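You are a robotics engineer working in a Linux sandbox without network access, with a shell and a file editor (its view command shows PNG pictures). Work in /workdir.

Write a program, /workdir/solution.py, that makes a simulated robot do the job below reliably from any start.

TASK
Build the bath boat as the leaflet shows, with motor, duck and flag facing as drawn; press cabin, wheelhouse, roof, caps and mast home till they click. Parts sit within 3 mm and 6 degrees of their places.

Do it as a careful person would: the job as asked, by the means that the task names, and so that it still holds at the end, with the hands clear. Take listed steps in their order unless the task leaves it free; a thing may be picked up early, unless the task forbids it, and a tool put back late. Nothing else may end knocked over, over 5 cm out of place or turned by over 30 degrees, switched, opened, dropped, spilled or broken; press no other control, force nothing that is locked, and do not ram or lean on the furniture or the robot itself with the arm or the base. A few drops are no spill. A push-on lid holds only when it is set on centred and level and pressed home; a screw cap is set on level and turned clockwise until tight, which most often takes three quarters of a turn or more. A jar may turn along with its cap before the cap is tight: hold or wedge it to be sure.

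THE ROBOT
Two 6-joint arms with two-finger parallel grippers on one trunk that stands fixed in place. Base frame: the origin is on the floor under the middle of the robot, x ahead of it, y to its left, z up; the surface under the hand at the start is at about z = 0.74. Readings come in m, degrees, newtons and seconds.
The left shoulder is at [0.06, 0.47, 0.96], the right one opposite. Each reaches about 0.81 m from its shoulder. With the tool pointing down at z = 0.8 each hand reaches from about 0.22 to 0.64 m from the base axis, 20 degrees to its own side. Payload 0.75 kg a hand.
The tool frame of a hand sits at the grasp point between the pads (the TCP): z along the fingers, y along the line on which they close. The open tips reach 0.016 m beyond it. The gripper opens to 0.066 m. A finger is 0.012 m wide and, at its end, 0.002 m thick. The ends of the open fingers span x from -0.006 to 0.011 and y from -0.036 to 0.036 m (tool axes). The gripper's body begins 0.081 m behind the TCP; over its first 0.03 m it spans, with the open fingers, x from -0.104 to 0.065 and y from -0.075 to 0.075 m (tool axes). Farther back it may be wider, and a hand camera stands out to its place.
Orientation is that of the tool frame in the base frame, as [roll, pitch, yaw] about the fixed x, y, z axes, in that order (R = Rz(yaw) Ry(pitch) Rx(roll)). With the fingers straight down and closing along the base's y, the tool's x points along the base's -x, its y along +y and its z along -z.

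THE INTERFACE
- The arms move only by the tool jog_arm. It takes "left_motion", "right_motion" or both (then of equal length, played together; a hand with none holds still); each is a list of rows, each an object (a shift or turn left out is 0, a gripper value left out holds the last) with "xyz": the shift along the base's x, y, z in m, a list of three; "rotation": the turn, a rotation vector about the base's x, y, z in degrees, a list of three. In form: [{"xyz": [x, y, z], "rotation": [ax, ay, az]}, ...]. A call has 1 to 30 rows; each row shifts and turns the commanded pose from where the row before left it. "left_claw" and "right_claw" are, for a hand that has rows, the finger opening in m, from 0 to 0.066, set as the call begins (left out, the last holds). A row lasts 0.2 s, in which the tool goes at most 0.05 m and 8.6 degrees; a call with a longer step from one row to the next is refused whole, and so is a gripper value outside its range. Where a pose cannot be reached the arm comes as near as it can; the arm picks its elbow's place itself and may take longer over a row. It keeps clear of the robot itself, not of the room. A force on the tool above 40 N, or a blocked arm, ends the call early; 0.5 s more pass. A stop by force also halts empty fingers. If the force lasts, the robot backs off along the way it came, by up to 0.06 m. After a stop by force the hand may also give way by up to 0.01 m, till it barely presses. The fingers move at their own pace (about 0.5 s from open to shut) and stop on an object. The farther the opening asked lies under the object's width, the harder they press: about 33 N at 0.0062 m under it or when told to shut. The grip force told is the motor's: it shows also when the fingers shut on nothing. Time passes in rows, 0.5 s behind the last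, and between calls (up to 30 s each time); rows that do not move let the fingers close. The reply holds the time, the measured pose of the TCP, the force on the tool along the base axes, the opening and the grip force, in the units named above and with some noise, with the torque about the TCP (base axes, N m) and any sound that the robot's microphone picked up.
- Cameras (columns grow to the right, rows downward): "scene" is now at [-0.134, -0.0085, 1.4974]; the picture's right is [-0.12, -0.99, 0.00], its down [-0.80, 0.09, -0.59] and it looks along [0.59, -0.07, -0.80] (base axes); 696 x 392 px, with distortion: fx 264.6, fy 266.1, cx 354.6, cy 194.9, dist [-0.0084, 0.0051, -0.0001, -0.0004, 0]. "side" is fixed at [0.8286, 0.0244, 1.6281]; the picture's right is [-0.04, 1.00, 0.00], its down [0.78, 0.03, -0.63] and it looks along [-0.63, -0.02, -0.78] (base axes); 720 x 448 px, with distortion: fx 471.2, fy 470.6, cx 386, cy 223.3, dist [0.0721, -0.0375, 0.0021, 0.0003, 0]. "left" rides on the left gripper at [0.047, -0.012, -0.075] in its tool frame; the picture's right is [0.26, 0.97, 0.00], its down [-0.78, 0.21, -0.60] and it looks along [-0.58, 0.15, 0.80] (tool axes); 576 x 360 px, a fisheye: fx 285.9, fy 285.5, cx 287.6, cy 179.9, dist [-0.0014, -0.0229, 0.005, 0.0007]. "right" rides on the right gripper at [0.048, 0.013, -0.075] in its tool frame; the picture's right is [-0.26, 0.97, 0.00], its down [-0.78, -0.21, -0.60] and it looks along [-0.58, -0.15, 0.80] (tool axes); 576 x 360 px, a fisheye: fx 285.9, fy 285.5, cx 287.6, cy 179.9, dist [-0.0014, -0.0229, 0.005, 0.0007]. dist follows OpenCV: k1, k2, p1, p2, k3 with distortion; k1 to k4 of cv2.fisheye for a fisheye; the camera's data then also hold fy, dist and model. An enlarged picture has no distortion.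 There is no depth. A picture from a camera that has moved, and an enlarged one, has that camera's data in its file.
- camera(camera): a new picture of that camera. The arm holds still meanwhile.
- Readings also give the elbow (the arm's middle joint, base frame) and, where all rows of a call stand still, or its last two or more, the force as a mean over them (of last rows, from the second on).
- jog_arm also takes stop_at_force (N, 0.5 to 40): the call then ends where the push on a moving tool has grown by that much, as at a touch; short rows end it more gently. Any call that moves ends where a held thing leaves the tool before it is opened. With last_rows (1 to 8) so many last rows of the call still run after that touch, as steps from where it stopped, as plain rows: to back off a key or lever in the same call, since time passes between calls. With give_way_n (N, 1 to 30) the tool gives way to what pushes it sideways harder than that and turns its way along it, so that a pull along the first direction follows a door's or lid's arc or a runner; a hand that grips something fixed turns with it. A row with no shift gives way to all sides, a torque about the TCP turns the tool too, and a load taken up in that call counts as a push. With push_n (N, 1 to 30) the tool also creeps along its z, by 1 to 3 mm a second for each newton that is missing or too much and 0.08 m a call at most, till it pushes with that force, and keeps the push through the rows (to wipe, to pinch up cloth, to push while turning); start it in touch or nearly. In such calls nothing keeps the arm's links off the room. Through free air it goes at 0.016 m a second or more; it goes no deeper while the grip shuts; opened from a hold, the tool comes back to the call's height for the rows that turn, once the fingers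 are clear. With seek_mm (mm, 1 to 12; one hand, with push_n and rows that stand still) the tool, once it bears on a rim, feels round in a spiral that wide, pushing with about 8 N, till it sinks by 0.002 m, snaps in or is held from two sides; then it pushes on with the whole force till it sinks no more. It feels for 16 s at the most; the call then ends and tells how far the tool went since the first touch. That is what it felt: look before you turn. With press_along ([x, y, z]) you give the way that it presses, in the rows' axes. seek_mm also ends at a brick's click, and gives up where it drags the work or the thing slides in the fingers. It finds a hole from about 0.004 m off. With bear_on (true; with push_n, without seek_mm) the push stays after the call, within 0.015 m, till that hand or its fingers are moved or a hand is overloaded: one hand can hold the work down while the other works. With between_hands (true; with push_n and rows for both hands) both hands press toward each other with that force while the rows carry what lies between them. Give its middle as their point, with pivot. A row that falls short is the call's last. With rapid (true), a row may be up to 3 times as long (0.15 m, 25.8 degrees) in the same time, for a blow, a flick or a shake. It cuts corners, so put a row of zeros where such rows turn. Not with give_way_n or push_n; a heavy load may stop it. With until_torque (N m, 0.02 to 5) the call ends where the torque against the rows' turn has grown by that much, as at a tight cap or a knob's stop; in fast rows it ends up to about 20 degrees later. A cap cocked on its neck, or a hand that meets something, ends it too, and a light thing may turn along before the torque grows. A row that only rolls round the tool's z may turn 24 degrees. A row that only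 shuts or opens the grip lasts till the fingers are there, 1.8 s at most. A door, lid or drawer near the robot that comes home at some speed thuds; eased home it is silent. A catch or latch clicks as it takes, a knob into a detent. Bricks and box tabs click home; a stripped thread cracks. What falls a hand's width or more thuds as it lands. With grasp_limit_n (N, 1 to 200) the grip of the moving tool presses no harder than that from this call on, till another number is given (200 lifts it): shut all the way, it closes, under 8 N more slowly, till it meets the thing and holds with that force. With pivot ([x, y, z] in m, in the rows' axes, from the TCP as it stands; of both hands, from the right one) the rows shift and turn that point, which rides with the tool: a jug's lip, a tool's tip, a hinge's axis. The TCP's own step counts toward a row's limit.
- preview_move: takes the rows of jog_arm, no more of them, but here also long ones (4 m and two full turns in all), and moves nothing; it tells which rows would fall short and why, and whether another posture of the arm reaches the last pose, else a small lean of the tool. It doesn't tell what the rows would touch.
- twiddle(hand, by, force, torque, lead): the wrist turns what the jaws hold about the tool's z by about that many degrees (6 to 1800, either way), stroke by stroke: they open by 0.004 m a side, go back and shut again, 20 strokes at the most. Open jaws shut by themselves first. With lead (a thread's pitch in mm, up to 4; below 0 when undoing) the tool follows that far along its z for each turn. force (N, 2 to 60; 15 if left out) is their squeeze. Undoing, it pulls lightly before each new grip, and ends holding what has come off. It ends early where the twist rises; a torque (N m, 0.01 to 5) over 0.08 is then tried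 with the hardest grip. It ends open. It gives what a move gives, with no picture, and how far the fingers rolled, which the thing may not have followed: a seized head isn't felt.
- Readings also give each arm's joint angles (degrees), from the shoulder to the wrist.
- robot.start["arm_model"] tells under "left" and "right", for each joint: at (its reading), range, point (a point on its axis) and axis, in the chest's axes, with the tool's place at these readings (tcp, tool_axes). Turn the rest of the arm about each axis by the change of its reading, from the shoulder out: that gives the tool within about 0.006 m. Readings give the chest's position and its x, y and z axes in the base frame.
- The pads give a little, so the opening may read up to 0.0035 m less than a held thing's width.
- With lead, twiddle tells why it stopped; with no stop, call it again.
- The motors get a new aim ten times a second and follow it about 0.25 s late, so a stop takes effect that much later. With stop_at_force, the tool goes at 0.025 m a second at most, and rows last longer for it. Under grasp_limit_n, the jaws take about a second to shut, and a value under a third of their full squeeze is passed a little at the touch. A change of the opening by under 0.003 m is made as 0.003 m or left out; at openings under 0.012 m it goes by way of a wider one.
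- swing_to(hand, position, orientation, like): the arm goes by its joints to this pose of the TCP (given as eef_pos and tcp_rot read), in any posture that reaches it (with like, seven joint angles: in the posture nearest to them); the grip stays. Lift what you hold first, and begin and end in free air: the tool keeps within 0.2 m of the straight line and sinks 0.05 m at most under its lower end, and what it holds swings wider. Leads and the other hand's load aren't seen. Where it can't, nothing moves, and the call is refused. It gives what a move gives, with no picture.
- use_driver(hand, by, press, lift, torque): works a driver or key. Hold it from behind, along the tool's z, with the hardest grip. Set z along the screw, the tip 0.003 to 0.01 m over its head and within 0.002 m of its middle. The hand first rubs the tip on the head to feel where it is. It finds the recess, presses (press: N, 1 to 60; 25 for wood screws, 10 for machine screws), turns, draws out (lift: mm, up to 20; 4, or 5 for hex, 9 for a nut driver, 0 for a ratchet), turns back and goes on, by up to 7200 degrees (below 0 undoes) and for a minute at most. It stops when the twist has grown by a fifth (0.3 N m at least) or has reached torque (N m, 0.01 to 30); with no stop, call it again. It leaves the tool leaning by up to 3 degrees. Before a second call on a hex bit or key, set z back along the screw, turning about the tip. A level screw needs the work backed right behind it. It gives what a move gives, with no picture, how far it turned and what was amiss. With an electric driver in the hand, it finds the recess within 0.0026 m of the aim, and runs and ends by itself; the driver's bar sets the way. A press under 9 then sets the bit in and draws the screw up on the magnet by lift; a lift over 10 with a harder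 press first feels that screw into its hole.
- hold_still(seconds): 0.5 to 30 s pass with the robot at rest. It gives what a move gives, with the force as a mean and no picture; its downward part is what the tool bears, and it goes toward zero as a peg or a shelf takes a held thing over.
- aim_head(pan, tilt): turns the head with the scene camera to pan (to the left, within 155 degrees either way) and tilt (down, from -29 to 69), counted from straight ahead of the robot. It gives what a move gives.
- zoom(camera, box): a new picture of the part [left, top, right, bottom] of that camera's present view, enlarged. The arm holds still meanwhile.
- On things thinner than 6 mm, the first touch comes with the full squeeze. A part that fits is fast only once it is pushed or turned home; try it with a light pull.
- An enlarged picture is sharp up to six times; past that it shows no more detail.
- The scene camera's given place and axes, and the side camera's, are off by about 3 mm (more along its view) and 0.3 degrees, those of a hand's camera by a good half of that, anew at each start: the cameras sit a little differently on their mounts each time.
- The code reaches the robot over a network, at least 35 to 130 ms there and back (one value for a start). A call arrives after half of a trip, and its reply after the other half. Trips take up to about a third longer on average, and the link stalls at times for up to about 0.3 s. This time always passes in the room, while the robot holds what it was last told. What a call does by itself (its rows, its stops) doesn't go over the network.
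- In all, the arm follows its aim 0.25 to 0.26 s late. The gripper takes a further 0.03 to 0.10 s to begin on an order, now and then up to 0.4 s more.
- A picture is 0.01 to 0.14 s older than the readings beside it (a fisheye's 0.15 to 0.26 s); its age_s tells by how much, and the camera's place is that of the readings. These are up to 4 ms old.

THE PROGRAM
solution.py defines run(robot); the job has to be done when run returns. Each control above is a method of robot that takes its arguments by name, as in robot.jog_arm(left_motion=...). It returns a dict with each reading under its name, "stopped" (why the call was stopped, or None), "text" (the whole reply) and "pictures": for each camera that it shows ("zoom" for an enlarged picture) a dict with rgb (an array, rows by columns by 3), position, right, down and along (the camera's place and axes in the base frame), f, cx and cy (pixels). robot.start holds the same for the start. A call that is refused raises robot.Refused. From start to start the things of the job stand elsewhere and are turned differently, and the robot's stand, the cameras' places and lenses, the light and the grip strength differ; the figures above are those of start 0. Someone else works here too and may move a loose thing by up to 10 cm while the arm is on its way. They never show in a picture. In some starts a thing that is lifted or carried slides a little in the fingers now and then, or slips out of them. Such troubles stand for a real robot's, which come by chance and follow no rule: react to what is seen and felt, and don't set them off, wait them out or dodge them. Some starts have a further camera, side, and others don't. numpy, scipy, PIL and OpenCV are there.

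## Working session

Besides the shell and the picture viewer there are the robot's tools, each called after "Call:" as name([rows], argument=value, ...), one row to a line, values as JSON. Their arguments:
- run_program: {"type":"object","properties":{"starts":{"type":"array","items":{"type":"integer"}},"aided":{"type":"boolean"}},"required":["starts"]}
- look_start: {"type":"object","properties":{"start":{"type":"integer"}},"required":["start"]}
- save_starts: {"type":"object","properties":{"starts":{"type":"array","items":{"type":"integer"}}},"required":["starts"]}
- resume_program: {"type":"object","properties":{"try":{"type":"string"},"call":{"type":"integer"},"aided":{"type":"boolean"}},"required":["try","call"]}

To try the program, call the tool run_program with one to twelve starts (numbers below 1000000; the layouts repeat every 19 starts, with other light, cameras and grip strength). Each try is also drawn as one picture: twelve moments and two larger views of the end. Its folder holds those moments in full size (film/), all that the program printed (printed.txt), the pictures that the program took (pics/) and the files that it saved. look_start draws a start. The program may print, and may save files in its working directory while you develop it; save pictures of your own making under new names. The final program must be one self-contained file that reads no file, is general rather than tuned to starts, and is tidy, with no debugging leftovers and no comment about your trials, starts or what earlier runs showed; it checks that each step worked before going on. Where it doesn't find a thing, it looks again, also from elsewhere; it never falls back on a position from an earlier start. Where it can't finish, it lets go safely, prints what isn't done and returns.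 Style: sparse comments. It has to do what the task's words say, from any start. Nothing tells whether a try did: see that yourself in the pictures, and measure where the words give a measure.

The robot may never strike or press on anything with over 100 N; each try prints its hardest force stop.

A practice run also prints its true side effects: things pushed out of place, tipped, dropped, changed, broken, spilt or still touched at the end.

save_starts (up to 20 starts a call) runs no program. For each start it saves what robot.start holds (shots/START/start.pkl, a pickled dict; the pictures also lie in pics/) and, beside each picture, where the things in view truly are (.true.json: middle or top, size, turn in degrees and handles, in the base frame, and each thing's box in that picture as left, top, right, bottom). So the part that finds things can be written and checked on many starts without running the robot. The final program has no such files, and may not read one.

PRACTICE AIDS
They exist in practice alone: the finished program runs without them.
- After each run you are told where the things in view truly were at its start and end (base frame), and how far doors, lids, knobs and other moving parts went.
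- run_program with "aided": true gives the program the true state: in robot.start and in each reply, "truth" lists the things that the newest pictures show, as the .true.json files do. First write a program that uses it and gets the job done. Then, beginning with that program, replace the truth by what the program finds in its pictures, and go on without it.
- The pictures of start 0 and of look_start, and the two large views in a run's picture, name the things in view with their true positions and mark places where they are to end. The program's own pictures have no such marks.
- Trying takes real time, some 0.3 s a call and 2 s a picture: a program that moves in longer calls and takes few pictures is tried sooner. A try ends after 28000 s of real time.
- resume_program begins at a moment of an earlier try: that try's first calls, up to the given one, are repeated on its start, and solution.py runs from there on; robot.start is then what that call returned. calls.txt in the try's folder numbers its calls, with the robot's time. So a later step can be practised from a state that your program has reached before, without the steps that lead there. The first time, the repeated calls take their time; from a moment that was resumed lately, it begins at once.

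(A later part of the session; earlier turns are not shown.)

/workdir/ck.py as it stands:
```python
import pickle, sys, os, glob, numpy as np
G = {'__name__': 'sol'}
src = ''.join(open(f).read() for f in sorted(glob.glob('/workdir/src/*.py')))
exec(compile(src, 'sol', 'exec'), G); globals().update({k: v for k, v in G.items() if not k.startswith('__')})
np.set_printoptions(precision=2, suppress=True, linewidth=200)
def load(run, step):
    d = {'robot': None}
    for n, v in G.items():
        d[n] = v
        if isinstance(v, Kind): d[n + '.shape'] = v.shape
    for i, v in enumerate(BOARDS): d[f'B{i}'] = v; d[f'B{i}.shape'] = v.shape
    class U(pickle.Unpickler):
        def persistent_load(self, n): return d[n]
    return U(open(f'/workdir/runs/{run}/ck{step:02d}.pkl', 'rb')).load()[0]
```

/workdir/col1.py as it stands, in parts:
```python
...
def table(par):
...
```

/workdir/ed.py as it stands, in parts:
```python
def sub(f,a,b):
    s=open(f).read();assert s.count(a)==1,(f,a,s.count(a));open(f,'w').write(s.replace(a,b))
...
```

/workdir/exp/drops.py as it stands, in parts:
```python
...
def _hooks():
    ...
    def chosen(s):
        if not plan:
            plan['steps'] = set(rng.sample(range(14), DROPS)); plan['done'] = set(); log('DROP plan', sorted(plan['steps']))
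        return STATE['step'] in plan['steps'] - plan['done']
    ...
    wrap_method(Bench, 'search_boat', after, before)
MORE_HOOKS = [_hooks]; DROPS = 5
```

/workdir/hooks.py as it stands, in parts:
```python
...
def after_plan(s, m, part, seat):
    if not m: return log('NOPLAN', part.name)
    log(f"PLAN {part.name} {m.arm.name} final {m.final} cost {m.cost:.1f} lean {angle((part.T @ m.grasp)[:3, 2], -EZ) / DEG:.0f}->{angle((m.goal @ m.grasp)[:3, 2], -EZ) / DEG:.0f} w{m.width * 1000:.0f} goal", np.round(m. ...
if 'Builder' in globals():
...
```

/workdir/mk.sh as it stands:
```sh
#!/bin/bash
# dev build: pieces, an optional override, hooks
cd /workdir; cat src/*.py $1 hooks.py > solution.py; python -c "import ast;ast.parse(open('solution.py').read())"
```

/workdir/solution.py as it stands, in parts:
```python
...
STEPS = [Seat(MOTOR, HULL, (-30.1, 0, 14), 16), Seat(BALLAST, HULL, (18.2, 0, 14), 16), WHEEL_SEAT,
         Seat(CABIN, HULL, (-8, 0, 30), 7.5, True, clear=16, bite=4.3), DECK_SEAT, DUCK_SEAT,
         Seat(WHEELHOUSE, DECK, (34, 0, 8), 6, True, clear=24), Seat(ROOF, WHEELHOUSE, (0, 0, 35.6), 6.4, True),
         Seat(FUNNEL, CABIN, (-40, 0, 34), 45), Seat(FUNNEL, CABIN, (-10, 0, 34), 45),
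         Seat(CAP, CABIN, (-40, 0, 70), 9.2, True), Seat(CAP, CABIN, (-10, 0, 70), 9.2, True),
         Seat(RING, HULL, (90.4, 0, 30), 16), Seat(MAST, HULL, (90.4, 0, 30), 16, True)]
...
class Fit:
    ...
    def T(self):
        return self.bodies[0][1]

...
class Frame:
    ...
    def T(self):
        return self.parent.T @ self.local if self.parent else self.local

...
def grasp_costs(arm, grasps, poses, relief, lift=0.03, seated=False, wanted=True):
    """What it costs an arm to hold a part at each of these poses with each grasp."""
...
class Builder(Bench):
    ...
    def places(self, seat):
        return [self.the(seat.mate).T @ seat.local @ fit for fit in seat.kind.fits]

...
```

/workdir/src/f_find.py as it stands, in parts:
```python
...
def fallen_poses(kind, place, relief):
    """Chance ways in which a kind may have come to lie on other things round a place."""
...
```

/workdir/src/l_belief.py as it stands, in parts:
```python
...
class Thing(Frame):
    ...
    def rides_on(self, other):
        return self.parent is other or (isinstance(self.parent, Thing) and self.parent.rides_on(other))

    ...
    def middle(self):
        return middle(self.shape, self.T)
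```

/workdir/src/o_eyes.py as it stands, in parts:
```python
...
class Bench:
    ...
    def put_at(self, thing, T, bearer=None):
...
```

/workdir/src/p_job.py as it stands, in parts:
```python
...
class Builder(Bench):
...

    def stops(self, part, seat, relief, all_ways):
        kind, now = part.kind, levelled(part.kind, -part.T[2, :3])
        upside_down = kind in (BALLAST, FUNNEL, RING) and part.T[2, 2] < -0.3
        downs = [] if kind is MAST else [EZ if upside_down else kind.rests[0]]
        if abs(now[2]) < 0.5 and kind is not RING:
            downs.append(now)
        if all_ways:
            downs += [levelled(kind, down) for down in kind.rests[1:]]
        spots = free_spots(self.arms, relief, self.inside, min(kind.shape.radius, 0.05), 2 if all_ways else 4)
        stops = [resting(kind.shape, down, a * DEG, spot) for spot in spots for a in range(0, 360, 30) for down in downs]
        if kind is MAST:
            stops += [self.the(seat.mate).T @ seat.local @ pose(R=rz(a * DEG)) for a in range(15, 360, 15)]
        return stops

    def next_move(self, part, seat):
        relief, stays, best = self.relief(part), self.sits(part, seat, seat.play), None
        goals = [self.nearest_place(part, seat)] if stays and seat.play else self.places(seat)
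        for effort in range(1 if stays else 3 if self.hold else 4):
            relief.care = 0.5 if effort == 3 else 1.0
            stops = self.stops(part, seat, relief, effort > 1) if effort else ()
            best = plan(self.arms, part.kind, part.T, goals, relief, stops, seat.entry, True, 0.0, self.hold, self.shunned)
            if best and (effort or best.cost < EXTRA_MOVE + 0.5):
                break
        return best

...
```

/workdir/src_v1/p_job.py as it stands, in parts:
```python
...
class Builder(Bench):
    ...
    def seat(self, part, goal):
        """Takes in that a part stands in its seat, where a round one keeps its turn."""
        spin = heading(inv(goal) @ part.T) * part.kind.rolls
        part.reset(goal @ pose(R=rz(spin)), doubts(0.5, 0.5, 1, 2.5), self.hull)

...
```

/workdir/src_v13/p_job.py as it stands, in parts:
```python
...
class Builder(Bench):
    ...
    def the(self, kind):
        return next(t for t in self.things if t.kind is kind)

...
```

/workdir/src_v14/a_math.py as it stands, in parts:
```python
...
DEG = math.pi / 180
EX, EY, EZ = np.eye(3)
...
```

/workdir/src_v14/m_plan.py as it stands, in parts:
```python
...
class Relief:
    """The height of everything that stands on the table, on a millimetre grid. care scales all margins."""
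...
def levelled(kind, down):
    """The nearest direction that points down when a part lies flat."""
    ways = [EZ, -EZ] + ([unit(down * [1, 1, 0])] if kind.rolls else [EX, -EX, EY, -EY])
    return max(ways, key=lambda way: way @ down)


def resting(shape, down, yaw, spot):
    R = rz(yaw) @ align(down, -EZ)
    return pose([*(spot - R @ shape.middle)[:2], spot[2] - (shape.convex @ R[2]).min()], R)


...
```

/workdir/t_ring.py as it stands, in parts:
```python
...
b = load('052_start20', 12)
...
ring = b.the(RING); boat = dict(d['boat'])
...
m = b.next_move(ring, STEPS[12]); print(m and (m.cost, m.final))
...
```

```bash
cd /workdir; cmp solution.py sol_050.py && echo "clean in place"; export OMP_NUM_THREADS=1 OPENBLAS_NUM_THREADS=1; diff -r src src_v14 | grep -c '^[<>]'; cat >> t_ring.py <<'E'
relief = b.relief(ring)
stops = b.stops(ring, STEPS[12], relief, False); print(len(stops), 'stops', np.unique(np.round([s[:3, 3] for s in stops], 2), axis=0))
for arm in b.arms:
    first = grasp_costs(arm, g, [ring.T], relief)[0]
    between = grasp_costs(arm, g, stops, relief)
    last = grasp_costs(arm, g, b.places(STEPS[12]), relief, lift=0.036, seated=True).min(0)
    print(arm.name, 'first', np.isfinite(first).sum(), 'between', np.isfinite(between).any(0).sum(), 'first&between', np.isfinite(between + first).sum(), 'between&last', np.isfinite(between + last).sum())
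    k = np.flatnonzero(np.isfinite(first))
    print('  lean in ring frame', np.unique(np.round(np.degrees(np.arccos(abs(g.T[k, 2, 2]))))), 'sign', np.unique(np.sign(g.T[k, 2, 2])), 'depth', np.unique(g.depth[k]))
    k = np.flatnonzero(np.isfinite(between).any(0))
    print('  stop leans', np.unique(np.round(np.degrees(np.arccos(abs(g.T[k, 2, 2]))))), np.unique(np.sign(g.T[k, 2, 2])), np.unique(g.depth[k]))
E
python3 t_ring.py | tail -16
```

```text
clean in place
42
   tips ok 142 shanks 186 housing 199
None
96 stops [[ 0.33  0.21  0.76]
 [ 0.34  0.27  0.76]
 [ 0.35 -0.28  0.76]
 [ 0.39  0.22  0.76]
 [ 0.4  -0.44  0.76]
 [ 0.4   0.28  0.76]
 [ 0.41 -0.19  0.75]
 [ 0.42 -0.25  0.76]]
left first 2 between 48 first&between 0 between&last 0
  lean in ring frame [40.] sign [1.] depth [0.01]
  stop leans [ 0. 10.] [1.] [0.01]
right first 60 between 48 first&between 0 between&last 1068
  lean in ring frame [20. 30. 40.] sign [1.] depth [0.01 0.01]
  stop leans [ 0. 10.] [1.] [0.01]
```

```bash
cd /workdir; export OMP_NUM_THREADS=1 OPENBLAS_NUM_THREADS=1; python3 - <<'E'
from ed import *
f='src/p_job.py'
sub(f,'''    def stops(self, part, seat, relief, all_ways):
        kind, now = part.kind, levelled(part.kind, -part.T[2, :3])
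''','''    def stops(self, part, seat, relief, effort):
        """Poses to set a part down in on its way; as a last resort it is let go just over the table."""
        kind, now, all_ways = part.kind, levelled(part.kind, -part.T[2, :3]), effort > 1
''')
sub(f,'''        stops = [resting(kind.shape, down, a * DEG, spot) for spot in spots for a in range(0, 360, 30) for down in downs]
''','''        stops = [resting(kind.shape, down, a * DEG, spot + 0.003 * (effort == 3) * EZ)
                 for spot in spots for a in range(0, 360, 30) for down in downs]
''')
sub(f,'self.stops(part, seat, relief, effort > 1)','self.stops(part, seat, relief, effort)')
E
sed -i 's/relief, False); print/relief, 3); print/' t_ring.py; python3 t_ring.py | tail -12
cat > t_fall.py <<'E'
# plans for parts lying by chance on the boat
from ck import *
import time
rng = np.random.default_rng(int(sys.argv[1]))
for run in sys.argv[2:]:
  for step in (5, 7, 10, 12, 13):
    if not os.path.exists(f'runs/{run}/ck{step:02d}.pkl'): continue
    b = load(run, step); seat = STEPS[step]
    for t in b.things: t.conviction = 0.0
    part = next(t for t in b.things if t.kind is seat.kind and not t.built)
    boat = [t.body for t in b.things if t is b.hull or t.rides_on(b.hull)]
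    relief = Relief(boat); out = []
    for _ in range(3):
        place = b.places(seat)[0][:3, 3] + np.r_[rng.normal(0, 0.008, 2), 0]
        poses = list(fallen_poses(part.kind, place, relief))
        T = min((poses[i] for i in rng.choice(len(poses), 12)), key=lambda T: middle(part.shape, T)[2])
        b.put_at(part, T, b.the(seat.mate)); m = b.next_move(part, seat)
        out.append(f'{m.cost:.1f}' if m else 'NONE')
    print(run, part.name, out, flush=True)
E
(timeout 400 python3 t_fall.py 1 052_start20 > a.txt 2>&1 & timeout 400 python3 t_fall.py 2 052_start25 052_start21 > b.txt 2>&1; wait); cat a.txt b.txt
```

```text
   tips ok 142 shanks 186 housing 199
(np.float64(4.276097699006908), False)
48 stops [[ 0.33  0.21  0.76]
 [ 0.35 -0.28  0.76]
 [ 0.39  0.22  0.76]
 [ 0.4  -0.44  0.76]]
left first 2 between 552 first&between 34 between&last 0
  lean in ring frame [40.] sign [1.] depth [0.01]
  stop leans [ 0. 10. 20. 30. 40. 50.] [1.] [0.01 0.01]
right first 60 between 576 first&between 766 between&last 528
  lean in ring frame [20. 30. 40.] sign [1.] depth [0.01 0.01]
  stop leans [ 0. 10. 20. 30. 40. 50. 60.] [1.] [0.01 0.01]
052_start20 duck ['18.8', '14.2', '2.3']
052_start20 roof ['NONE', '13.8', '2.9']
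052_start20 cap ['16.3', '12.7', '13.5']
052_start20 life ring ['1.0', '4.1', '6.6']
052_start25 duck ['8.4', '10.7', '11.5']
052_start25 roof ['12.4', '2.6', '12.3']
052_start25 cap ['7.5', '11.1', '1.6']
052_start21 duck ['8.8', '10.9', '28.0']
052_start21 roof ['12.7', '13.7', '2.0']
052_start21 cap ['1.7', '4.0', '12.8']
```

```bash
cd /workdir; cp -r src src_v15; sed -i "s/plan\['steps'\] = set(rng.sample(range(14), DROPS))/plan['steps'] = set(rng.sample([0, 1, 2, 3, 4, 5, 6, 7, 8, 8, 9, 10, 11, 13, 13], DROPS)) | {12}/; s/DROPS = 5/DROPS = 2/" exp/drops.py; grep -n "DROPS" exp/drops.py | cut -c1-200; ./mk.sh exp/drops.py
```

```text
6:            plan['steps'] = set(rng.sample([0, 1, 2, 3, 4, 5, 6, 7, 8, 8, 9, 10, 11, 13, 13], DROPS)) | {12}; plan['done'] = set(); log('DROP plan', sorted(plan['steps']))
35:MORE_HOOKS = [_hooks]; DROPS = 2
```

Call:
run_program(starts=[28,29,30,31,32,33,34,35,36,37], aided=true)

```text
start 28: the program ran to its end; ended at 745 s after 398 calls; force stops 0; side effects: none; picture: runs/053_start28/film.png
truly, at the start (base frame, m): toy boat hull middle [0.415, -0.034, 0.763], turned -9.0 degrees; ballast weight middle [0.37, 0.127, 0.763], turned 122.0 degrees; clockwork motor middle [0.524, 0.216, 0.752], turned 81.0 degrees; paddle wheel middle [0.465, 0.289, 0.775], turned -98.0 degrees; upper deck middle [0.266, 0.256, 0.759], turned -86.0 degrees; duck captain middle [0.255, 0.363, 0.749], turned 155.0 degrees; boat funnel middle [0.345, -0.166, 0.758], turned -5.0 degrees; boat funnel middle [0.457, -0.536, 0.751], turned 1.0 degrees; toy life ring middle [0.416, -0.306, 0.753], turned -171.0 degrees; boat cabin middle [0.356, 0.262, 0.787], turned -86.0 degrees; wheelhouse middle [0.319, 0.098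, 0.765], turned -149.0 degrees; wheelhouse roof middle [0.386, -0.473, 0.755], turned -52.0 degrees; funnel cap middle [0.47, -0.262, 0.754], turned -40.0 degrees; funnel cap middle [0.334, -0.383, 0.754], turned -7.0 degrees; flag mast middle [0.462, -0.439, 0.754], turned 92.0 degrees; boat parts board middle [0.364, 0.217, 0.747], turned -86.0 degrees
truly, at the end (base frame, m): toy boat hull middle [0.349, -0.014, 0.763], turned -149.0 degrees; ballast weight middle [0.332, -0.024, 0.777], turned 130.0 degrees; clockwork motor middle [0.375, 0.002, 0.77], turned -150.0 degrees; paddle wheel middle [0.466, 0.291, 0.775], turned -98.0 degrees; upper deck middle [0.266, 0.256, 0.759], turned -86.0 degrees; duck captain middle [0.255, 0.363, 0.749], turned 155.0 degrees; boat funnel middle [0.345, -0.166, 0.758], turned -5.0 degrees; boat funnel middle [0.457, -0.536, 0.751], turned 1.0 degrees; toy life ring middle [0.416, -0.306, 0.753], turned -171.0 degrees; boat cabin middle [0.356, 0.262, 0.787], turned -86.0 degrees; wheelhouse middle [0.319, 0.098, 0.765], turned -153.0 degrees; wheelhouse roof middle [0.386, -0.473, 0.755], turned -52.0 degrees; funnel cap middle [0.47, -0.262, 0.754], turned -40.0 degrees; funnel cap middle [0.334, -0.383, 0.754], turned -7.0 degrees; flag mast middle [0.462, -0.439, 0.754], turned 92.0 degrees; boat trim board middle [0.38, -0.385, 0.752], turned -90.0 degrees
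The boat is not finished: the ballast is not in place (no way to take the ballast to its place). Not fitted: deck, paddle wheel, cabin, roof, cap, cap, life ring, duck, mast, wheelhouse, funnel, funnel, ballast.
done 1 calls 398 looks 70 real 784s cpu 123s

start 29: the program ran to its end; ended at 2342 s after 1362 calls; force stops 0; side effects: pb mast on the floor; picture: runs/053_start29/film.png
truly, at the start (base frame, m): toy boat hull middle [0.464, 0.044, 0.763], turned 115.0 degrees; ballast weight middle [0.471, 0.479, 0.751], turned 4.0 degrees; clockwork motor middle [0.527, 0.336, 0.764], turned -66.0 degrees; paddle wheel middle [0.51, 0.248, 0.775], turned 101.0 degrees; upper deck middle [0.316, 0.364, 0.759], turned -88.0 degrees; duck captain middle [0.447, 0.237, 0.761], turned 141.0 degrees; boat funnel middle [0.347, -0.325, 0.766], turned -1.0 degrees; boat funnel middle [0.515, -0.432, 0.751], turned -179.0 degrees; toy life ring middle [0.443, -0.152, 0.751], turned -177.0 degrees; boat cabin middle [0.389, 0.442, 0.776], turned -105.0 degrees; wheelhouse middle [0.362, 0.239, 0.765], turned 93.0 degrees; wheelhouse roof middle [0.43, -0.408, 0.755], turned 43.0 degrees; funnel cap middle [0.384, -0.232, 0.754], turned 117.0 degrees; funnel cap middle [0.526, -0.279, 0.754], turned -128.0 degrees; flag mast middle [0.404, -0.335, 0.754], turned 17.0 degrees; boat parts board middle [0.412, 0.321, 0.747], turned -88.0 degrees
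truly, at the end (base frame, m): toy boat hull middle [0.343, -0.004, 0.763], turned -90.0 degrees; ballast weight middle [0.344, -0.023, 0.769], turned 19.0 degrees; clockwork motor middle [0.343, 0.025, 0.77], turned -90.0 degrees; paddle wheel middle [0.343, 0.107, 0.774], turned 90.0 degrees; upper deck middle [0.342, 0.002, 0.807], turned -91.0 degrees; duck captain middle [0.342, -0.032, 0.824], turned -95.0 degrees; boat funnel middle [0.343, 0.042, 0.822], turned -152.0 degrees; boat funnel middle [0.343, 0.013, 0.822], turned 64.0 degrees; toy life ring middle [0.344, -0.095, 0.775], turned -46.0 degrees; boat cabin middle [0.343, 0.003, 0.81], turned -90.0 degrees; wheelhouse middle [0.342, -0.032, 0.825], turned 90.0 degrees; wheelhouse roof middle [0.342, -0.032, 0.848], turned 90.0 degrees; funnel cap middle [0.343, 0.043, 0.847], turned 78.0 degrees; funnel cap middle [0.343, 0.013, 0.847], turned 122.0 degrees; boat parts board middle [0.412, 0.321, 0.747], turned -88.0 degrees; boat trim board middle [0.429, -0.284, 0.752], turned -88.0 degrees
The boat is not finished: the mast is not in place (the mast is not in sight). Not fitted: mast.
done 13 calls 1362 looks 212 real 2369s cpu 282s

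start 30: the program ran to its end; ended at 1984 s after 1145 calls; force stops 0; side effects: none; picture: runs/053_start30/film.png
truly, at the start (base frame, m): toy boat hull middle [0.409, -0.047, 0.763], turned 171.0 degrees; ballast weight middle [0.406, 0.185, 0.763], turned -13.0 degrees; clockwork motor middle [0.457, 0.12, 0.764], turned 43.0 degrees; paddle wheel middle [0.507, 0.4, 0.766], turned -145.0 degrees; upper deck middle [0.285, 0.27, 0.759], turned -90.0 degrees; duck captain middle [0.454, 0.21, 0.761], turned -93.0 degrees; boat funnel middle [0.522, -0.522, 0.755], turned -104.0 degrees; boat funnel middle [0.446, -0.442, 0.766], turned 17.0 degrees; toy life ring middle [0.327, -0.515, 0.752], turned -123.0 degrees; boat cabin middle [0.375, 0.27, 0.787], turned -90.0 degrees; wheelhouse middle [0.531, 0.197, 0.762], turned 1.0 degrees; wheelhouse roof middle [0.375, -0.289, 0.755], turned -60.0 degrees; funnel cap middle [0.332, -0.415, 0.754], turned 30.0 degrees; funnel cap middle [0.296, -0.362, 0.754], turned -49.0 degrees; flag mast middle [0.43, -0.315, 0.754], turned 148.0 degrees; boat trim board middle [0.38, -0.392, 0.752], turned -96.0 degrees
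truly, at the end (base frame, m): toy boat hull middle [0.309, -0.058, 0.763], turned -121.0 degrees; ballast weight middle [0.3, -0.074, 0.769], turned 27.0 degrees; clockwork motor middle [0.325, -0.033, 0.77], turned -121.0 degrees; paddle wheel middle [0.366, 0.038, 0.774], turned 59.0 degrees; upper deck middle [0.313, -0.052, 0.807], turned -120.0 degrees; duck captain middle [0.296, -0.082, 0.824], turned -121.0 degrees; boat funnel middle [0.318, -0.043, 0.822], turned -78.0 degrees; boat funnel middle [0.334, -0.017, 0.822], turned 179.0 degrees; toy life ring middle [0.263, -0.135, 0.775], turned -165.0 degrees; boat cabin middle [0.313, -0.052, 0.81], turned -121.0 degrees; wheelhouse middle [0.296, -0.081, 0.825], turned 60.0 degrees; wheelhouse roof middle [0.296, -0.081, 0.848], turned 59.0 degrees; funnel cap middle [0.318, -0.043, 0.847], turned 102.0 degrees; funnel cap middle [0.333, -0.017, 0.847], turned 12.0 degrees; flag mast middle [0.268, -0.127, 0.816], turned -121.0 degrees; boat trim board middle [0.38, -0.392, 0.752], turned -96.0 degrees
done 14 calls 1145 looks 170 real 2022s cpu 149s

start 31: the program ran to its end; ended at 1587 s after 959 calls; force stops 0; side effects: none; picture: runs/053_start31/film.png
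truly, at the start (base frame, m): toy boat hull middle [0.466, 0.024, 0.763], turned 101.0 degrees; ballast weight middle [0.321, 0.279, 0.763], turned -6.0 degrees; clockwork motor middle [0.462, 0.199, 0.76], turned 90.0 degrees; paddle wheel middle [0.443, 0.409, 0.775], turned -91.0 degrees; upper deck middle [0.272, 0.386, 0.759], turned -91.0 degrees; duck captain middle [0.282, 0.286, 0.761], turned -121.0 degrees; boat funnel middle [0.5, -0.295, 0.766], turned -31.0 degrees; boat funnel middle [0.413, -0.358, 0.766], turned -86.0 degrees; toy life ring middle [0.284, -0.301, 0.753], turned -92.0 degrees; boat cabin middle [0.362, 0.384, 0.787], turned -91.0 degrees; wheelhouse middle [0.305, 0.203, 0.762], turned -102.0 degrees; wheelhouse roof middle [0.362, -0.283, 0.755], turned -70.0 degrees; funnel cap middle [0.282, -0.217, 0.754], turned -72.0 degrees; funnel cap middle [0.346, -0.404, 0.754], turned 175.0 degrees; flag mast middle [0.471, -0.165, 0.751], turned -146.0 degrees; boat parts board middle [0.366, 0.339, 0.747], turned -91.0 degrees
truly, at the end (base frame, m): toy boat hull middle [0.3, -0.009, 0.763], turned -75.0 degrees; ballast weight middle [0.305, -0.026, 0.769], turned -167.0 degrees; clockwork motor middle [0.293, 0.02, 0.77], turned -75.0 degrees; paddle wheel middle [0.271, 0.099, 0.774], turned -75.0 degrees; upper deck middle [0.298, -0.001, 0.807], turned -75.0 degrees; duck captain middle [0.307, -0.035, 0.824], turned -75.0 degrees; boat funnel middle [0.287, 0.037, 0.822], turned 66.0 degrees; boat funnel middle [0.296, 0.008, 0.822], turned -69.0 degrees; toy life ring middle [0.324, -0.096, 0.775], turned 97.0 degrees; boat cabin middle [0.298, -0.002, 0.81], turned -75.0 degrees; wheelhouse middle [0.307, -0.034, 0.825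], turned -75.0 degrees; wheelhouse roof middle [0.307, -0.034, 0.848], turned -76.0 degrees; funnel cap middle [0.288, 0.037, 0.847], turned -180.0 degrees; funnel cap middle [0.295, 0.008, 0.847], turned -129.0 degrees; flag mast middle [0.321, -0.087, 0.816], turned -75.0 degrees; boat parts board middle [0.366, 0.339, 0.747], turned -91.0 degrees
done 14 calls 959 looks 145 real 1676s cpu 93s

start 32: the program ran to its end; ended at 1957 s after 1096 calls; force stops 0; side effects: none; picture: runs/053_start32/film.png
truly, at the start (base frame, m): toy boat hull middle [0.34, -0.08, 0.763], turned -104.0 degrees; ballast weight middle [0.347, 0.135, 0.763], turned 150.0 degrees; clockwork motor middle [0.428, 0.073, 0.752], turned -48.0 degrees; paddle wheel middle [0.394, 0.3, 0.775], turned -91.0 degrees; upper deck middle [0.224, 0.277, 0.759], turned -91.0 degrees; duck captain middle [0.435, 0.151, 0.761], turned -36.0 degrees; boat funnel middle [0.444, -0.391, 0.766], turned -75.0 degrees; boat funnel middle [0.231, -0.484, 0.766], turned 9.0 degrees; toy life ring middle [0.373, -0.413, 0.753], turned 36.0 degrees; boat cabin middle [0.314, 0.275, 0.787], turned -91.0 degrees; wheelhouse middle [0.411, 0.206, 0.765], turned 41.0 degrees; wheelhouse roof middle [0.329, -0.279, 0.755], turned 129.0 degrees; funnel cap middle [0.32, -0.346, 0.754], turned -96.0 degrees; funnel cap middle [0.32, -0.47, 0.754], turned 104.0 degrees; flag mast middle [0.43, -0.321, 0.752], turned 110.0 degrees; boat trim board middle [0.321, -0.388, 0.752], turned -93.0 degrees
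truly, at the end (base frame, m): toy boat hull middle [0.285, -0.031, 0.763], turned -90.0 degrees; ballast weight middle [0.286, -0.05, 0.769], turned 18.0 degrees; clockwork motor middle [0.285, -0.002, 0.77], turned -90.0 degrees; paddle wheel middle [0.285, 0.08, 0.774], turned -90.0 degrees; upper deck middle [0.286, -0.023, 0.807], turned -89.0 degrees; duck captain middle [0.286, -0.058, 0.823], turned -88.0 degrees; boat funnel middle [0.285, 0.017, 0.822], turned 116.0 degrees; boat funnel middle [0.181, 0.095, 0.751], turned -82.0 degrees; toy life ring middle [0.373, -0.413, 0.753], turned 35.0 degrees; boat cabin middle [0.286, -0.023, 0.809], turned -90.0 degrees; wheelhouse middle [0.286, -0.057, 0.825], turned 91.0 degrees; wheelhouse roof middle [0.286, -0.057, 0.848], turned 91.0 degrees; funnel cap middle [0.32, -0.346, 0.754], turned -96.0 degrees; funnel cap middle [0.32, -0.47, 0.754], turned 104.0 degrees; flag mast middle [0.43, -0.321, 0.752], turned 110.0 degrees; boat trim board middle [0.321, -0.388, 0.752], turned -93.0 degrees
The boat is not finished: the funnel is not in place (the funnel is not in sight). Not fitted: cap, cap, life ring, mast, funnel.
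done 9 calls 1096 looks 193 real 1879s cpu 220s

start 33: the program ran to its end; ended at 1709 s after 992 calls; force stops 0; side effects: none; picture: runs/053_start33/film.png
truly, at the start (base frame, m): toy boat hull middle [0.407, -0.09, 0.763], turned 78.0 degrees; ballast weight middle [0.436, 0.375, 0.751], turned 2.0 degrees; clockwork motor middle [0.467, 0.266, 0.763], turned -89.0 degrees; paddle wheel middle [0.391, 0.115, 0.775], turned -2.0 degrees; upper deck middle [0.228, 0.257, 0.759], turned -89.0 degrees; duck captain middle [0.281, 0.157, 0.761], turned 89.0 degrees; boat funnel middle [0.352, -0.263, 0.766], turned 60.0 degrees; boat funnel middle [0.449, -0.497, 0.766], turned 45.0 degrees; toy life ring middle [0.328, -0.512, 0.752], turned 28.0 degrees; boat cabin middle [0.318, 0.259, 0.787], turned -89.0 degrees; wheelhouse middle [0.325, 0.093, 0.765], turned -57.0 degrees; wheelhouse roof middle [0.264, -0.322, 0.755], turned -67.0 degrees; funnel cap middle [0.377, -0.308, 0.754], turned -172.0 degrees; funnel cap middle [0.405, -0.261, 0.754], turned 6.0 degrees; flag mast middle [0.457, -0.354, 0.751], turned 164.0 degrees; boat parts board middle [0.324, 0.214, 0.747], turned -89.0 degrees
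truly, at the end (base frame, m): toy boat hull middle [0.324, -0.014, 0.763], turned -15.0 degrees; ballast weight middle [0.342, -0.019, 0.769], turned -156.0 degrees; clockwork motor middle [0.296, -0.006, 0.77], turned -15.0 degrees; paddle wheel middle [0.217, 0.017, 0.774], turned -15.0 degrees; upper deck middle [0.317, -0.011, 0.807], turned -15.0 degrees; duck captain middle [0.351, -0.02, 0.824], turned -17.0 degrees; boat funnel middle [0.278, -0.001, 0.822], turned -113.0 degrees; boat funnel middle [0.307, -0.009, 0.822], turned 110.0 degrees; toy life ring middle [0.412, -0.038, 0.775], turned -15.0 degrees; boat cabin middle [0.317, -0.012, 0.81], turned -15.0 degrees; wheelhouse middle [0.35, -0.02, 0.825], turned 165.0 degrees; wheelhouse roof middle [0.35, -0.02, 0.848], turned -105.0 degrees; funnel cap middle [0.307, -0.009, 0.847], turned -144.0 degrees; funnel cap middle [0.279, -0.001, 0.847], turned 45.0 degrees; flag mast middle [0.402, -0.035, 0.816], turned -14.0 degrees; boat trim board middle [0.33, -0.385, 0.752], turned -90.0 degrees
done 14 calls 992 looks 148 real 1897s cpu 120s

start 34: the program ran to its end; ended at 2098 s after 1209 calls; force stops 0; side effects: none; picture: runs/053_start34/film.png
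truly, at the start (base frame, m): toy boat hull middle [0.339, 0.019, 0.763], turned 158.0 degrees; ballast weight middle [0.377, 0.249, 0.763], turned -20.0 degrees; clockwork motor middle [0.482, 0.231, 0.752], turned -137.0 degrees; paddle wheel middle [0.402, 0.439, 0.775], turned -93.0 degrees; upper deck middle [0.231, 0.423, 0.759], turned -93.0 degrees; duck captain middle [0.477, 0.335, 0.749], turned -57.0 degrees; boat funnel middle [0.491, -0.22, 0.751], turned 105.0 degrees; boat funnel middle [0.352, -0.13, 0.766], turned 127.0 degrees; toy life ring middle [0.39, -0.204, 0.753], turned 127.0 degrees; boat cabin middle [0.321, 0.418, 0.787], turned -93.0 degrees; wheelhouse middle [0.269, 0.259, 0.765], turned -156.0 degrees; wheelhouse roof middle [0.265, -0.327, 0.755], turned 93.0 degrees; funnel cap middle [0.341, -0.359, 0.751], turned 66.0 degrees; funnel cap middle [0.308, -0.176, 0.754], turned -70.0 degrees; flag mast middle [0.237, -0.158, 0.754], turned -2.0 degrees; green plug middle [0.524, 0.407, 0.754], turned -90.0 degrees
truly, at the end (base frame, m): toy boat hull middle [0.332, 0.008, 0.763], turned -31.0 degrees; ballast weight middle [0.348, -0.002, 0.769], turned -180.0 degrees; clockwork motor middle [0.307, 0.023, 0.77], turned -31.0 degrees; paddle wheel middle [0.237, 0.066, 0.774], turned 149.0 degrees; upper deck middle [0.325, 0.012, 0.807], turned -31.0 degrees; duck captain middle [0.355, -0.006, 0.824], turned -31.0 degrees; boat funnel middle [0.317, 0.017, 0.822], turned 21.0 degrees; boat funnel middle [0.291, 0.032, 0.822], turned -117.0 degrees; toy life ring middle [0.41, -0.039, 0.775], turned -30.0 degrees; boat cabin middle [0.326, 0.012, 0.81], turned -31.0 degrees; wheelhouse middle [0.355, -0.006, 0.825],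 turned -120.0 degrees; wheelhouse roof middle [0.355, -0.006, 0.848], turned -120.0 degrees; funnel cap middle [0.317, 0.017, 0.847], turned 65.0 degrees; funnel cap middle [0.291, 0.032, 0.847], turned 92.0 degrees; flag mast middle [0.401, -0.034, 0.816], turned -32.0 degrees; boat parts board middle [0.323, 0.373, 0.747], turned -93.0 degrees
done 14 calls 1209 looks 186 real 2174s cpu 168s

start 35: the program ran to its end; ended at 2027 s after 1119 calls; force stops 0; side effects: none; picture: runs/053_start35/film.png
truly, at the start (base frame, m): toy boat hull middle [0.426, -0.117, 0.763], turned 74.0 degrees; ballast weight middle [0.385, 0.046, 0.763], turned 77.0 degrees; clockwork motor middle [0.283, 0.045, 0.764], turned -92.0 degrees; paddle wheel middle [0.417, 0.238, 0.775], turned 105.0 degrees; upper deck middle [0.296, 0.241, 0.759], turned 179.0 degrees; duck captain middle [0.296, 0.307, 0.753], turned -105.0 degrees; boat funnel middle [0.346, -0.486, 0.766], turned -122.0 degrees; boat funnel middle [0.228, -0.425, 0.766], turned -108.0 degrees; toy life ring middle [0.406, -0.46, 0.753], turned -42.0 degrees; boat cabin middle [0.31, 0.132, 0.776], turned -81.0 degrees; wheelhouse middle [0.414, 0.163, 0.765], turned 69.0 degrees; wheelhouse roof middle [0.283, -0.392, 0.755], turned -26.0 degrees; funnel cap middle [0.46, -0.513, 0.752], turned -81.0 degrees; funnel cap middle [0.316, -0.532, 0.754], turned 128.0 degrees; flag mast middle [0.392, -0.385, 0.754], turned -83.0 degrees; boat parts board middle [0.307, 0.163, 0.747], turned -91.0 degrees
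truly, at the end (base frame, m): toy boat hull middle [0.314, -0.032, 0.763], turned 2.0 degrees; ballast weight middle [0.332, -0.031, 0.769], turned 135.0 degrees; clockwork motor middle [0.284, -0.033, 0.77], turned 2.0 degrees; paddle wheel middle [0.203, -0.035, 0.774], turned -178.0 degrees; upper deck middle [0.306, -0.031, 0.807], turned 2.0 degrees; duck captain middle [0.341, -0.03, 0.824], turned -1.0 degrees; boat funnel middle [0.296, -0.032, 0.822], turned 66.0 degrees; boat funnel middle [0.266, -0.033, 0.822], turned 45.0 degrees; toy life ring middle [0.404, -0.029, 0.775], turned 64.0 degrees; boat cabin middle [0.306, -0.032, 0.81], turned 2.0 degrees; wheelhouse middle [0.34, -0.03, 0.825], turned 91.0 degrees; wheelhouse roof middle [0.34, -0.03, 0.848], turned 1.0 degrees; funnel cap middle [0.296, -0.032, 0.847], turned -113.0 degrees; funnel cap middle [0.266, -0.033, 0.847], turned -64.0 degrees; flag mast middle [0.395, -0.029, 0.816], turned 0.0 degrees; boat trim board middle [0.315, -0.446, 0.752], turned -86.0 degrees
done 14 calls 1119 looks 167 real 2354s cpu 132s

start 36: the program ran to its end; ended at 2123 s after 1171 calls; force stops 0; side effects: none; picture: runs/053_start36/film.png
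truly, at the start (base frame, m): toy boat hull middle [0.457, 0.022, 0.763], turned 1.0 degrees; ballast weight middle [0.586, 0.272, 0.751], turned 90.0 degrees; clockwork motor middle [0.444, 0.255, 0.764], turned 144.0 degrees; paddle wheel middle [0.505, 0.395, 0.775], turned -90.0 degrees; upper deck middle [0.335, 0.37, 0.759], turned -90.0 degrees; duck captain middle [0.488, 0.444, 0.761], turned 163.0 degrees; boat funnel middle [0.54, -0.128, 0.751], turned -2.0 degrees; boat funnel middle [0.516, -0.448, 0.751], turned 174.0 degrees; toy life ring middle [0.392, -0.401, 0.753], turned 47.0 degrees; boat cabin middle [0.425, 0.369, 0.787], turned -90.0 degrees; wheelhouse middle [0.372, 0.251, 0.765], turned 65.0 degrees; wheelhouse roof middle [0.376, -0.182, 0.755], turned 58.0 degrees; funnel cap middle [0.375, -0.337, 0.754], turned -164.0 degrees; funnel cap middle [0.525, -0.209, 0.754], turned 128.0 degrees; flag mast middle [0.356, -0.276, 0.754], turned 27.0 degrees; boat trim board middle [0.43, -0.285, 0.752], turned -90.0 degrees
truly, at the end (base frame, m): toy boat hull middle [0.35, -0.014, 0.763], turned -88.0 degrees; ballast weight middle [0.351, -0.032, 0.769], turned -128.0 degrees; clockwork motor middle [0.349, 0.016, 0.77], turned -88.0 degrees; paddle wheel middle [0.348, 0.098, 0.774], turned -88.0 degrees; upper deck middle [0.35, -0.007, 0.807], turned -88.0 degrees; duck captain middle [0.352, -0.042, 0.824], turned -87.0 degrees; boat funnel middle [0.349, 0.034, 0.822], turned -43.0 degrees; boat funnel middle [0.349, 0.003, 0.822], turned -172.0 degrees; toy life ring middle [0.352, -0.104, 0.775], turned -103.0 degrees; boat cabin middle [0.35, -0.006, 0.81], turned -88.0 degrees; wheelhouse middle [0.351, -0.04, 0.825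], turned 92.0 degrees; wheelhouse roof middle [0.351, -0.04, 0.848], turned 92.0 degrees; funnel cap middle [0.349, 0.004, 0.847], turned 51.0 degrees; funnel cap middle [0.348, 0.034, 0.847], turned 150.0 degrees; flag mast middle [0.352, -0.094, 0.816], turned -88.0 degrees; boat parts board middle [0.43, 0.324, 0.747], turned -90.0 degrees
done 14 calls 1171 looks 180 real 2213s cpu 216s

start 37: the program ran to its end; ended at 1992 s after 1160 calls; force stops 0; side effects: none; picture: runs/053_start37/film.png
truly, at the start (base frame, m): toy boat hull middle [0.426, -0.05, 0.763], turned -124.0 degrees; ballast weight middle [0.37, 0.183, 0.763], turned 87.0 degrees; clockwork motor middle [0.424, 0.293, 0.764], turned 22.0 degrees; paddle wheel middle [0.367, 0.39, 0.775], turned 13.0 degrees; upper deck middle [0.228, 0.367, 0.759], turned -97.0 degrees; duck captain middle [0.474, 0.336, 0.75], turned -85.0 degrees; boat funnel middle [0.316, -0.248, 0.766], turned -91.0 degrees; boat funnel middle [0.421, -0.45, 0.766], turned 8.0 degrees; toy life ring middle [0.269, -0.373, 0.753], turned 100.0 degrees; boat cabin middle [0.292, 0.227, 0.776], turned 21.0 degrees; wheelhouse middle [0.467, 0.138, 0.757], turned 122.0 degrees; wheelhouse roof middle [0.312, -0.464, 0.753], turned -168.0 degrees; funnel cap middle [0.351, -0.29, 0.754], turned 51.0 degrees; funnel cap middle [0.351, -0.36, 0.754], turned -56.0 degrees; flag mast middle [0.239, -0.224, 0.754], turned 25.0 degrees; boat parts board middle [0.317, 0.311, 0.747], turned -97.0 degrees
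truly, at the end (base frame, m): toy boat hull middle [0.284, -0.019, 0.763], turned -90.0 degrees; ballast weight middle [0.283, -0.037, 0.769], turned 63.0 degrees; clockwork motor middle [0.284, 0.01, 0.77], turned -90.0 degrees; paddle wheel middle [0.286, 0.092, 0.774], turned -90.0 degrees; upper deck middle [0.283, -0.012, 0.807], turned -91.0 degrees; duck captain middle [0.283, -0.047, 0.823], turned -91.0 degrees; boat funnel middle [0.284, 0.028, 0.822], turned -42.0 degrees; boat funnel middle [0.284, -0.002, 0.822], turned 25.0 degrees; toy life ring middle [0.283, -0.109, 0.775], turned -29.0 degrees; boat cabin middle [0.284, -0.012, 0.809], turned -90.0 degrees; wheelhouse middle [0.282, -0.046, 0.825], turned 89.0 degrees; wheelhouse roof middle [0.282, -0.046, 0.848], turned -91.0 degrees; funnel cap middle [0.284, 0.028, 0.847], turned -174.0 degrees; funnel cap middle [0.284, -0.002, 0.847], turned -1.0 degrees; flag mast middle [0.282, -0.1, 0.816], turned -85.0 degrees; boat trim board middle [0.318, -0.329, 0.752], turned -90.0 degrees
done 14 calls 1160 looks 184 real 2056s cpu 163s
```

```bash
cd /workdir; cp sol_050.py solution.py; for d in $(ls -d runs/053_start*); do echo "=== $d"; grep -E "DROP|boat search|TROUBLE|LETGO|Error" $d/log.txt | cut -c1-150 | awk '{k=$0; sub(/^\[[0-9]+\] /,"",k); if (k!=p && k!="TROUBLE forced drop") print; p=k}' | head -16; done
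```

```text
=== runs/053_start28
[167] DROP plan [1, 3, 12]
[207] FORCED DROP ballast [1.4, 1.8, 27.8]
[231] TROUBLE the ballast is not where it was
[263]   boat search ballast False [0.252, -0.687, 0.751] tilt 90 cpu 4 true [([0.332, -0.024, 0.777], 54), ([0.332, -0.024, 0.777], 54)]
[307] TROUBLE no way to take the ballast to its place
[317] TROUBLE the ballast is not where it was
[346]   boat search ballast False [0.192, -0.259, 0.758] tilt 94 cpu 4 true [([0.332, -0.024, 0.777], 54), ([0.332, -0.024, 0.777], 54)]
[388] TROUBLE no way to take the ballast to its place
[396] TROUBLE the ballast is not in place (no way to take the ballast to its place)
=== runs/053_start29
[110] DROP plan [8, 12, 13]
[536] FORCED DROP funnel [7.8, 10.5, 61.9]
[815] FORCED DROP life ring [-0.4, -1.3, 44.1]
[852]   boat search life ring True [0.343, -0.098, 0.775] tilt 179 cpu 5 true [([0.342, -0.095, 0.775], 0), ([0.342, -0.095, 0.775], 0)]
[930] FORCED DROP mast [5.3, -0.8, 42.1]
[954] TROUBLE the mast is not where it was
[984]   boat search mast False [0.261, 0.405, 0.752] tilt 86 cpu 13 true [([0.379, 0.032, 0.006], 90), ([0.379, 0.032, 0.006], 90)]
[1026] TROUBLE the mast is not in sight
[1045] TROUBLE the mast is not where it was
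[1075]   boat search mast False [0.25, 0.393, 0.765] tilt 102 cpu 12 true [([0.379, 0.032, 0.006], 90), ([0.379, 0.032, 0.006], 90)]
[1117] TROUBLE the mast is not in sight
[1136] TROUBLE the mast is not where it was
[1168]   boat search mast True [0.23, 0.438, 0.761] tilt 93 cpu 12 true [([0.379, 0.032, 0.006], 90), ([0.379, 0.032, 0.006], 90)]
[1217] TROUBLE the mast is not where it was
[1249]   boat search mast False [0.23, 0.438, 0.761] tilt 93 cpu 12 true [([0.379, 0.032, 0.006], 90), ([0.379, 0.032, 0.006], 90)]
[1289] TROUBLE the mast is not in sight
=== runs/053_start30
[91] TROUBLE the motor is not where it was
[123]   boat search motor True [0.479, 0.143, 0.764] tilt 0 cpu 7 true [([0.475, 0.145, 0.764], 0), ([0.475, 0.145, 0.764], 0)]
[181] TROUBLE the fingers missed the motor
[216] DROP plan [2, 5, 12]
[314] FORCED DROP paddle wheel [-1.9, 1.4, 18.8]
[351]   boat search paddle wheel True [0.372, 0.049, 0.772] tilt 89 cpu 8 true [([0.369, 0.048, 0.774], 146), ([0.369, 0.048, 0.774], 146)]
[436] TROUBLE stopped in row 6 (left hand): the held thing left the tool; the commanded pose is now the measured one
[532] FORCED DROP duck [-0.5, -0.8, 19.7]
[566]   boat search duck True [0.301, -0.079, 0.826] tilt 0 cpu 10 true [([0.299, -0.079, 0.824], 0), ([0.299, -0.079, 0.824], 0)]
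[945] FORCED DROP life ring [-2.7, 3.6, 29.5]
[982]   boat search life ring True [0.263, -0.129, 0.786] tilt 38 cpu 5 true [([0.26, -0.127, 0.785], 38), ([0.26, -0.127, 0.785], 38)]
=== runs/053_start31
[114] DROP plan [1, 8, 12]
[160] FORCED DROP ballast [0.2, 2.1, 21.7]
[197]   boat search ballast True [0.308, -0.016, 0.763] tilt 9 cpu 4 true [([0.307, -0.018, 0.769], 0), ([0.307, -0.018, 0.769], 0)]
[202] TROUBLE no way to take the ballast to its place
[545] FORCED DROP funnel [7.4, 6.0, 69.4]
[582]   boat search funnel True [0.34, 0.136, 0.751] tilt 90 cpu 8 true [([0.341, 0.135, 0.751], 90), ([0.413, -0.358, 0.766], 0)]
[791] FORCED DROP life ring [4.3, 0.5, 19.5]
[826]   boat search life ring True [0.33, -0.094, 0.785] tilt 142 cpu 5 true [([0.329, -0.094, 0.786], 39), ([0.329, -0.094, 0.786], 39)]
=== runs/053_start32
[56] TROUBLE the hull is not where it was
[191] DROP plan [9, 10, 12]
[271] TROUBLE the paddle wheel has slid in the fingers
[593] FORCED DROP funnel [-5.4, 12.0, 48.3]
[626]   boat search funnel False [0.275, -0.005, 0.945] tilt 3 cpu 8 true [([0.285, 0.017, 0.822], 0), ([0.181, 0.095, 0.751], 90)]
[667] TROUBLE the funnel is not in sight
[695]   boat search funnel False [0.275, -0.005, 0.945] tilt 3 cpu 8 true [([0.285, 0.017, 0.822], 0), ([0.181, 0.095, 0.751], 90)]
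[735] TROUBLE the funnel is not in sight
[760]   boat search funnel False [0.275, -0.004, 0.945] tilt 3 cpu 7 true [([0.285, 0.017, 0.822], 0), ([0.181, 0.095, 0.751], 90)]
[801] TROUBLE the funnel is not in sight
[829]   boat search funnel False [0.275, -0.004, 0.945] tilt 3 cpu 7 true [([0.285, 0.017, 0.822], 0), ([0.181, 0.095, 0.751], 90)]
[868] TROUBLE the funnel is not in sight
[893]   boat search funnel False [0.275, -0.004, 0.945] tilt 3 cpu 7 true [([0.285, 0.017, 0.822], 0), ([0.181, 0.095, 0.751], 90)]
[932] TROUBLE the funnel is not in sight
[947] TROUBLE the funnel is not where it was
[972]   boat search funnel False [0.249, -0.698, 0.759] tilt 131 cpu 7 true [([0.285, 0.017, 0.822], 0), ([0.181, 0.095, 0.751], 90)]
=== runs/053_start33
[106] DROP plan [8, 9, 12]
[527] FORCED DROP funnel [2.9, 6.8, 63.1]
[616] FORCED DROP funnel [5.3, -0.0, 53.0]
[656]   boat search funnel True [0.312, 0.058, 0.758] tilt 0 cpu 8 true [([0.283, 0.004, 0.822], 0), ([0.314, 0.058, 0.758], 180)]
[821] FORCED DROP life ring [8.7, 3.3, 46.0]
[859]   boat search life ring True [0.461, -0.011, 0.745] tilt 0 cpu 5 true [([0.462, -0.01, 0.745], 0), ([0.462, -0.01, 0.745], 0)]
=== runs/053_start34
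[178] DROP plan [6, 11, 12]
[548] FORCED DROP wheelhouse [11.5, 10.4, 33.8]
[588]   boat search wheelhouse True [0.365, 0.001, 0.831] tilt 11 cpu 7 true [([0.362, 0.004, 0.829], 11), ([0.362, 0.004, 0.829], 11)]
[870] FORCED DROP cap [10.1, 10.8, 20.3]
[908]   boat search cap True [0.392, 0.083, 0.746] tilt 0 cpu 9 true [([0.388, 0.086, 0.746], 0), ([0.289, 0.032, 0.847], 0)]
[975] FORCED DROP life ring [-5.6, -0.6, 22.4]
[1013]   boat search life ring True [0.405, -0.045, 0.779] tilt 136 cpu 6 true [([0.401, -0.035, 0.785], 40), ([0.401, -0.035, 0.785], 40)]
=== runs/053_start35
[104] DROP plan [0, 12, 13]
[105] FORCED DROP motor [3.5, -4.0, 43.6]
[142]   boat search motor True [0.284, -0.029, 0.776] tilt 41 cpu 7 true [([0.282, -0.029, 0.776], 40), ([0.282, -0.029, 0.776], 40)]
[416] TROUBLE the duck is not where it was
[790] FORCED DROP life ring [8.4, 0.0, 47.1]
[827]   boat search life ring True [0.419, -0.028, 0.783] tilt 143 cpu 5 true [([0.416, -0.027, 0.785], 37), ([0.416, -0.027, 0.785], 37)]
[993] FORCED DROP mast [3.8, 5.1, 45.9]
[1028]   boat search mast True [0.432, 0.036, 0.762] tilt 110 cpu 11 true [([0.427, 0.035, 0.763], 110), ([0.427, 0.035, 0.763], 110)]
=== runs/053_start36
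[106] DROP plan [5, 8, 12]
[358] FORCED DROP duck [5.7, 2.2, 15.5]
[391]   boat search duck True [0.496, -0.005, 0.754] tilt 0 cpu 10 true [([0.501, -0.005, 0.753], 0), ([0.501, -0.005, 0.753], 0)]
[468] TROUBLE the wheelhouse is not where it was
[493]   boat search wheelhouse True [0.458, 0.277, 0.765] tilt 90 cpu 7 true [([0.464, 0.278, 0.765], 90), ([0.464, 0.278, 0.765], 90)]
[686] FORCED DROP funnel [-1.3, 7.8, 49.4]
[707] TROUBLE the funnel is not where it was
[732]   boat search funnel True [0.334, 0.073, 0.8] tilt 31 cpu 6 true [([0.342, 0.071, 0.804], 143), ([0.516, -0.448, 0.751], 90)]
[972] FORCED DROP life ring [3.1, 3.2, 41.9]
[1005]   boat search life ring True [0.351, -0.104, 0.777] tilt 141 cpu 7 true [([0.358, -0.097, 0.785], 38), ([0.358, -0.097, 0.785], 38)]
=== runs/053_start37
[111] DROP plan [6, 7, 12]
[220] TROUBLE the cabin is not where it was
[255]   boat search cabin True [0.334, 0.253, 0.776] tilt 90 cpu 5 true [([0.335, 0.253, 0.776], 90), ([0.335, 0.253, 0.776], 90)]
[350] TROUBLE the cabin has slid in the fingers
[571] TROUBLE the duck has slid in the fingers
[572] LETGO
[576] TROUBLE the duck has slid in the fingers
[577] LETGO
[688] FORCED DROP wheelhouse [1.0, 1.5, 18.2]
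[726]   boat search wheelhouse True [0.283, -0.044, 0.826] tilt 0 cpu 6 true [([0.285, -0.043, 0.826], 0), ([0.285, -0.043, 0.826], 0)]
[996] FORCED DROP life ring [-0.7, -5.1, 27.5]
[1033]   boat search life ring True [0.28, -0.126, 0.785] tilt 37 cpu 5 true [([0.282, -0.124, 0.785], 37), ([0.282, -0.124, 0.785], 37)]
```

```bash
cd /workdir; cmp solution.py sol_050.py && echo "clean in place"; export OMP_NUM_THREADS=1 OPENBLAS_NUM_THREADS=1; python3 t_boat1.py t.png runs/053_start28/boat*.pkl runs/053_start31/boat0197.pkl runs/053_start36/boat{0732,1005}.pkl runs/053_start34/boat1013.pkl; grep -E "LOOK|fit hull|LOSE|SEARCH|boat search" runs/053_start28/log.txt | sed -n '/^\[2[3-6][0-9]\]/p' | cut -c1-140
```

```text
clean in place
053_start28/boat0263.pkl ballast spot err 83 best -0.10 err 12 gap -18 | -0.15/5 -0.26/93 -0.10/12 -0.25/90 -0.14/8 -0.28/85
053_start28/boat0346.pkl ballast spot err 82 best -0.10 err 10 gap -16 | -0.10/10 -0.28/71 -0.15/7 -0.41/79 -0.14/10 -0.24/75
053_start31/boat0197.pkl ballast spot err 6 best 0.18 err 7 gap -23 | 0.16/2 0.14/5 0.17/7 0.13/6 0.18/7 0.12/10
053_start36/boat0732.pkl funnel spot err 15 best 0.08 err 5 gap -4 | -0.43/82 0.08/5 -0.54/70 0.07/6 -0.05/17 0.07/9
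053_start36/boat1005.pkl life ring spot err 117 best 0.16 err 13 gap -19 | 0.15/5 -0.24/121 0.15/5 -0.29/130 0.16/13 -0.29/124
053_start34/boat1013.pkl life ring spot err 119 best 0.16 err 12 gap -12 | 0.16/12 -0.35/141 0.15/17 -0.34/134 0.16/4 -0.34/135
[230]   LOOK 36 r ['ballast']
[231] LOSE ballast
[247] SEARCH BOAT ballast
[250]   LOOK 37 r []
[251]     fit hull         ok  e0.57 p2.0 n300 m0 [-0.4, 0.5, -0.8] [0.0, -0.0, 0.1]
[256]   LOOK 38 l []
[257]     fit hull         ok  e0.58 p2.1 n300 m1 [0.8, -0.6, -0.3] [-0.1, -0.1, 0.0]
[262]   LOOK 39 r []
[263]     fit hull         ok  e0.60 p2.2 n300 m0 [0.2, -0.3, -0.5] [-0.1, -0.1, 0.0]
[263]   boat search ballast False [0.252, -0.687, 0.751] tilt 90 cpu 4 true [([0.332, -0.024, 0.777], 54), ([0.332, -0.024, 0.777], 54)]
[268]   LOOK 40 l []
[269]     fit hull         ok  e0.59 p2.0 n300 m0 [-0.1, -0.2, -0.4] [0.0, -0.0, 0.0]
```

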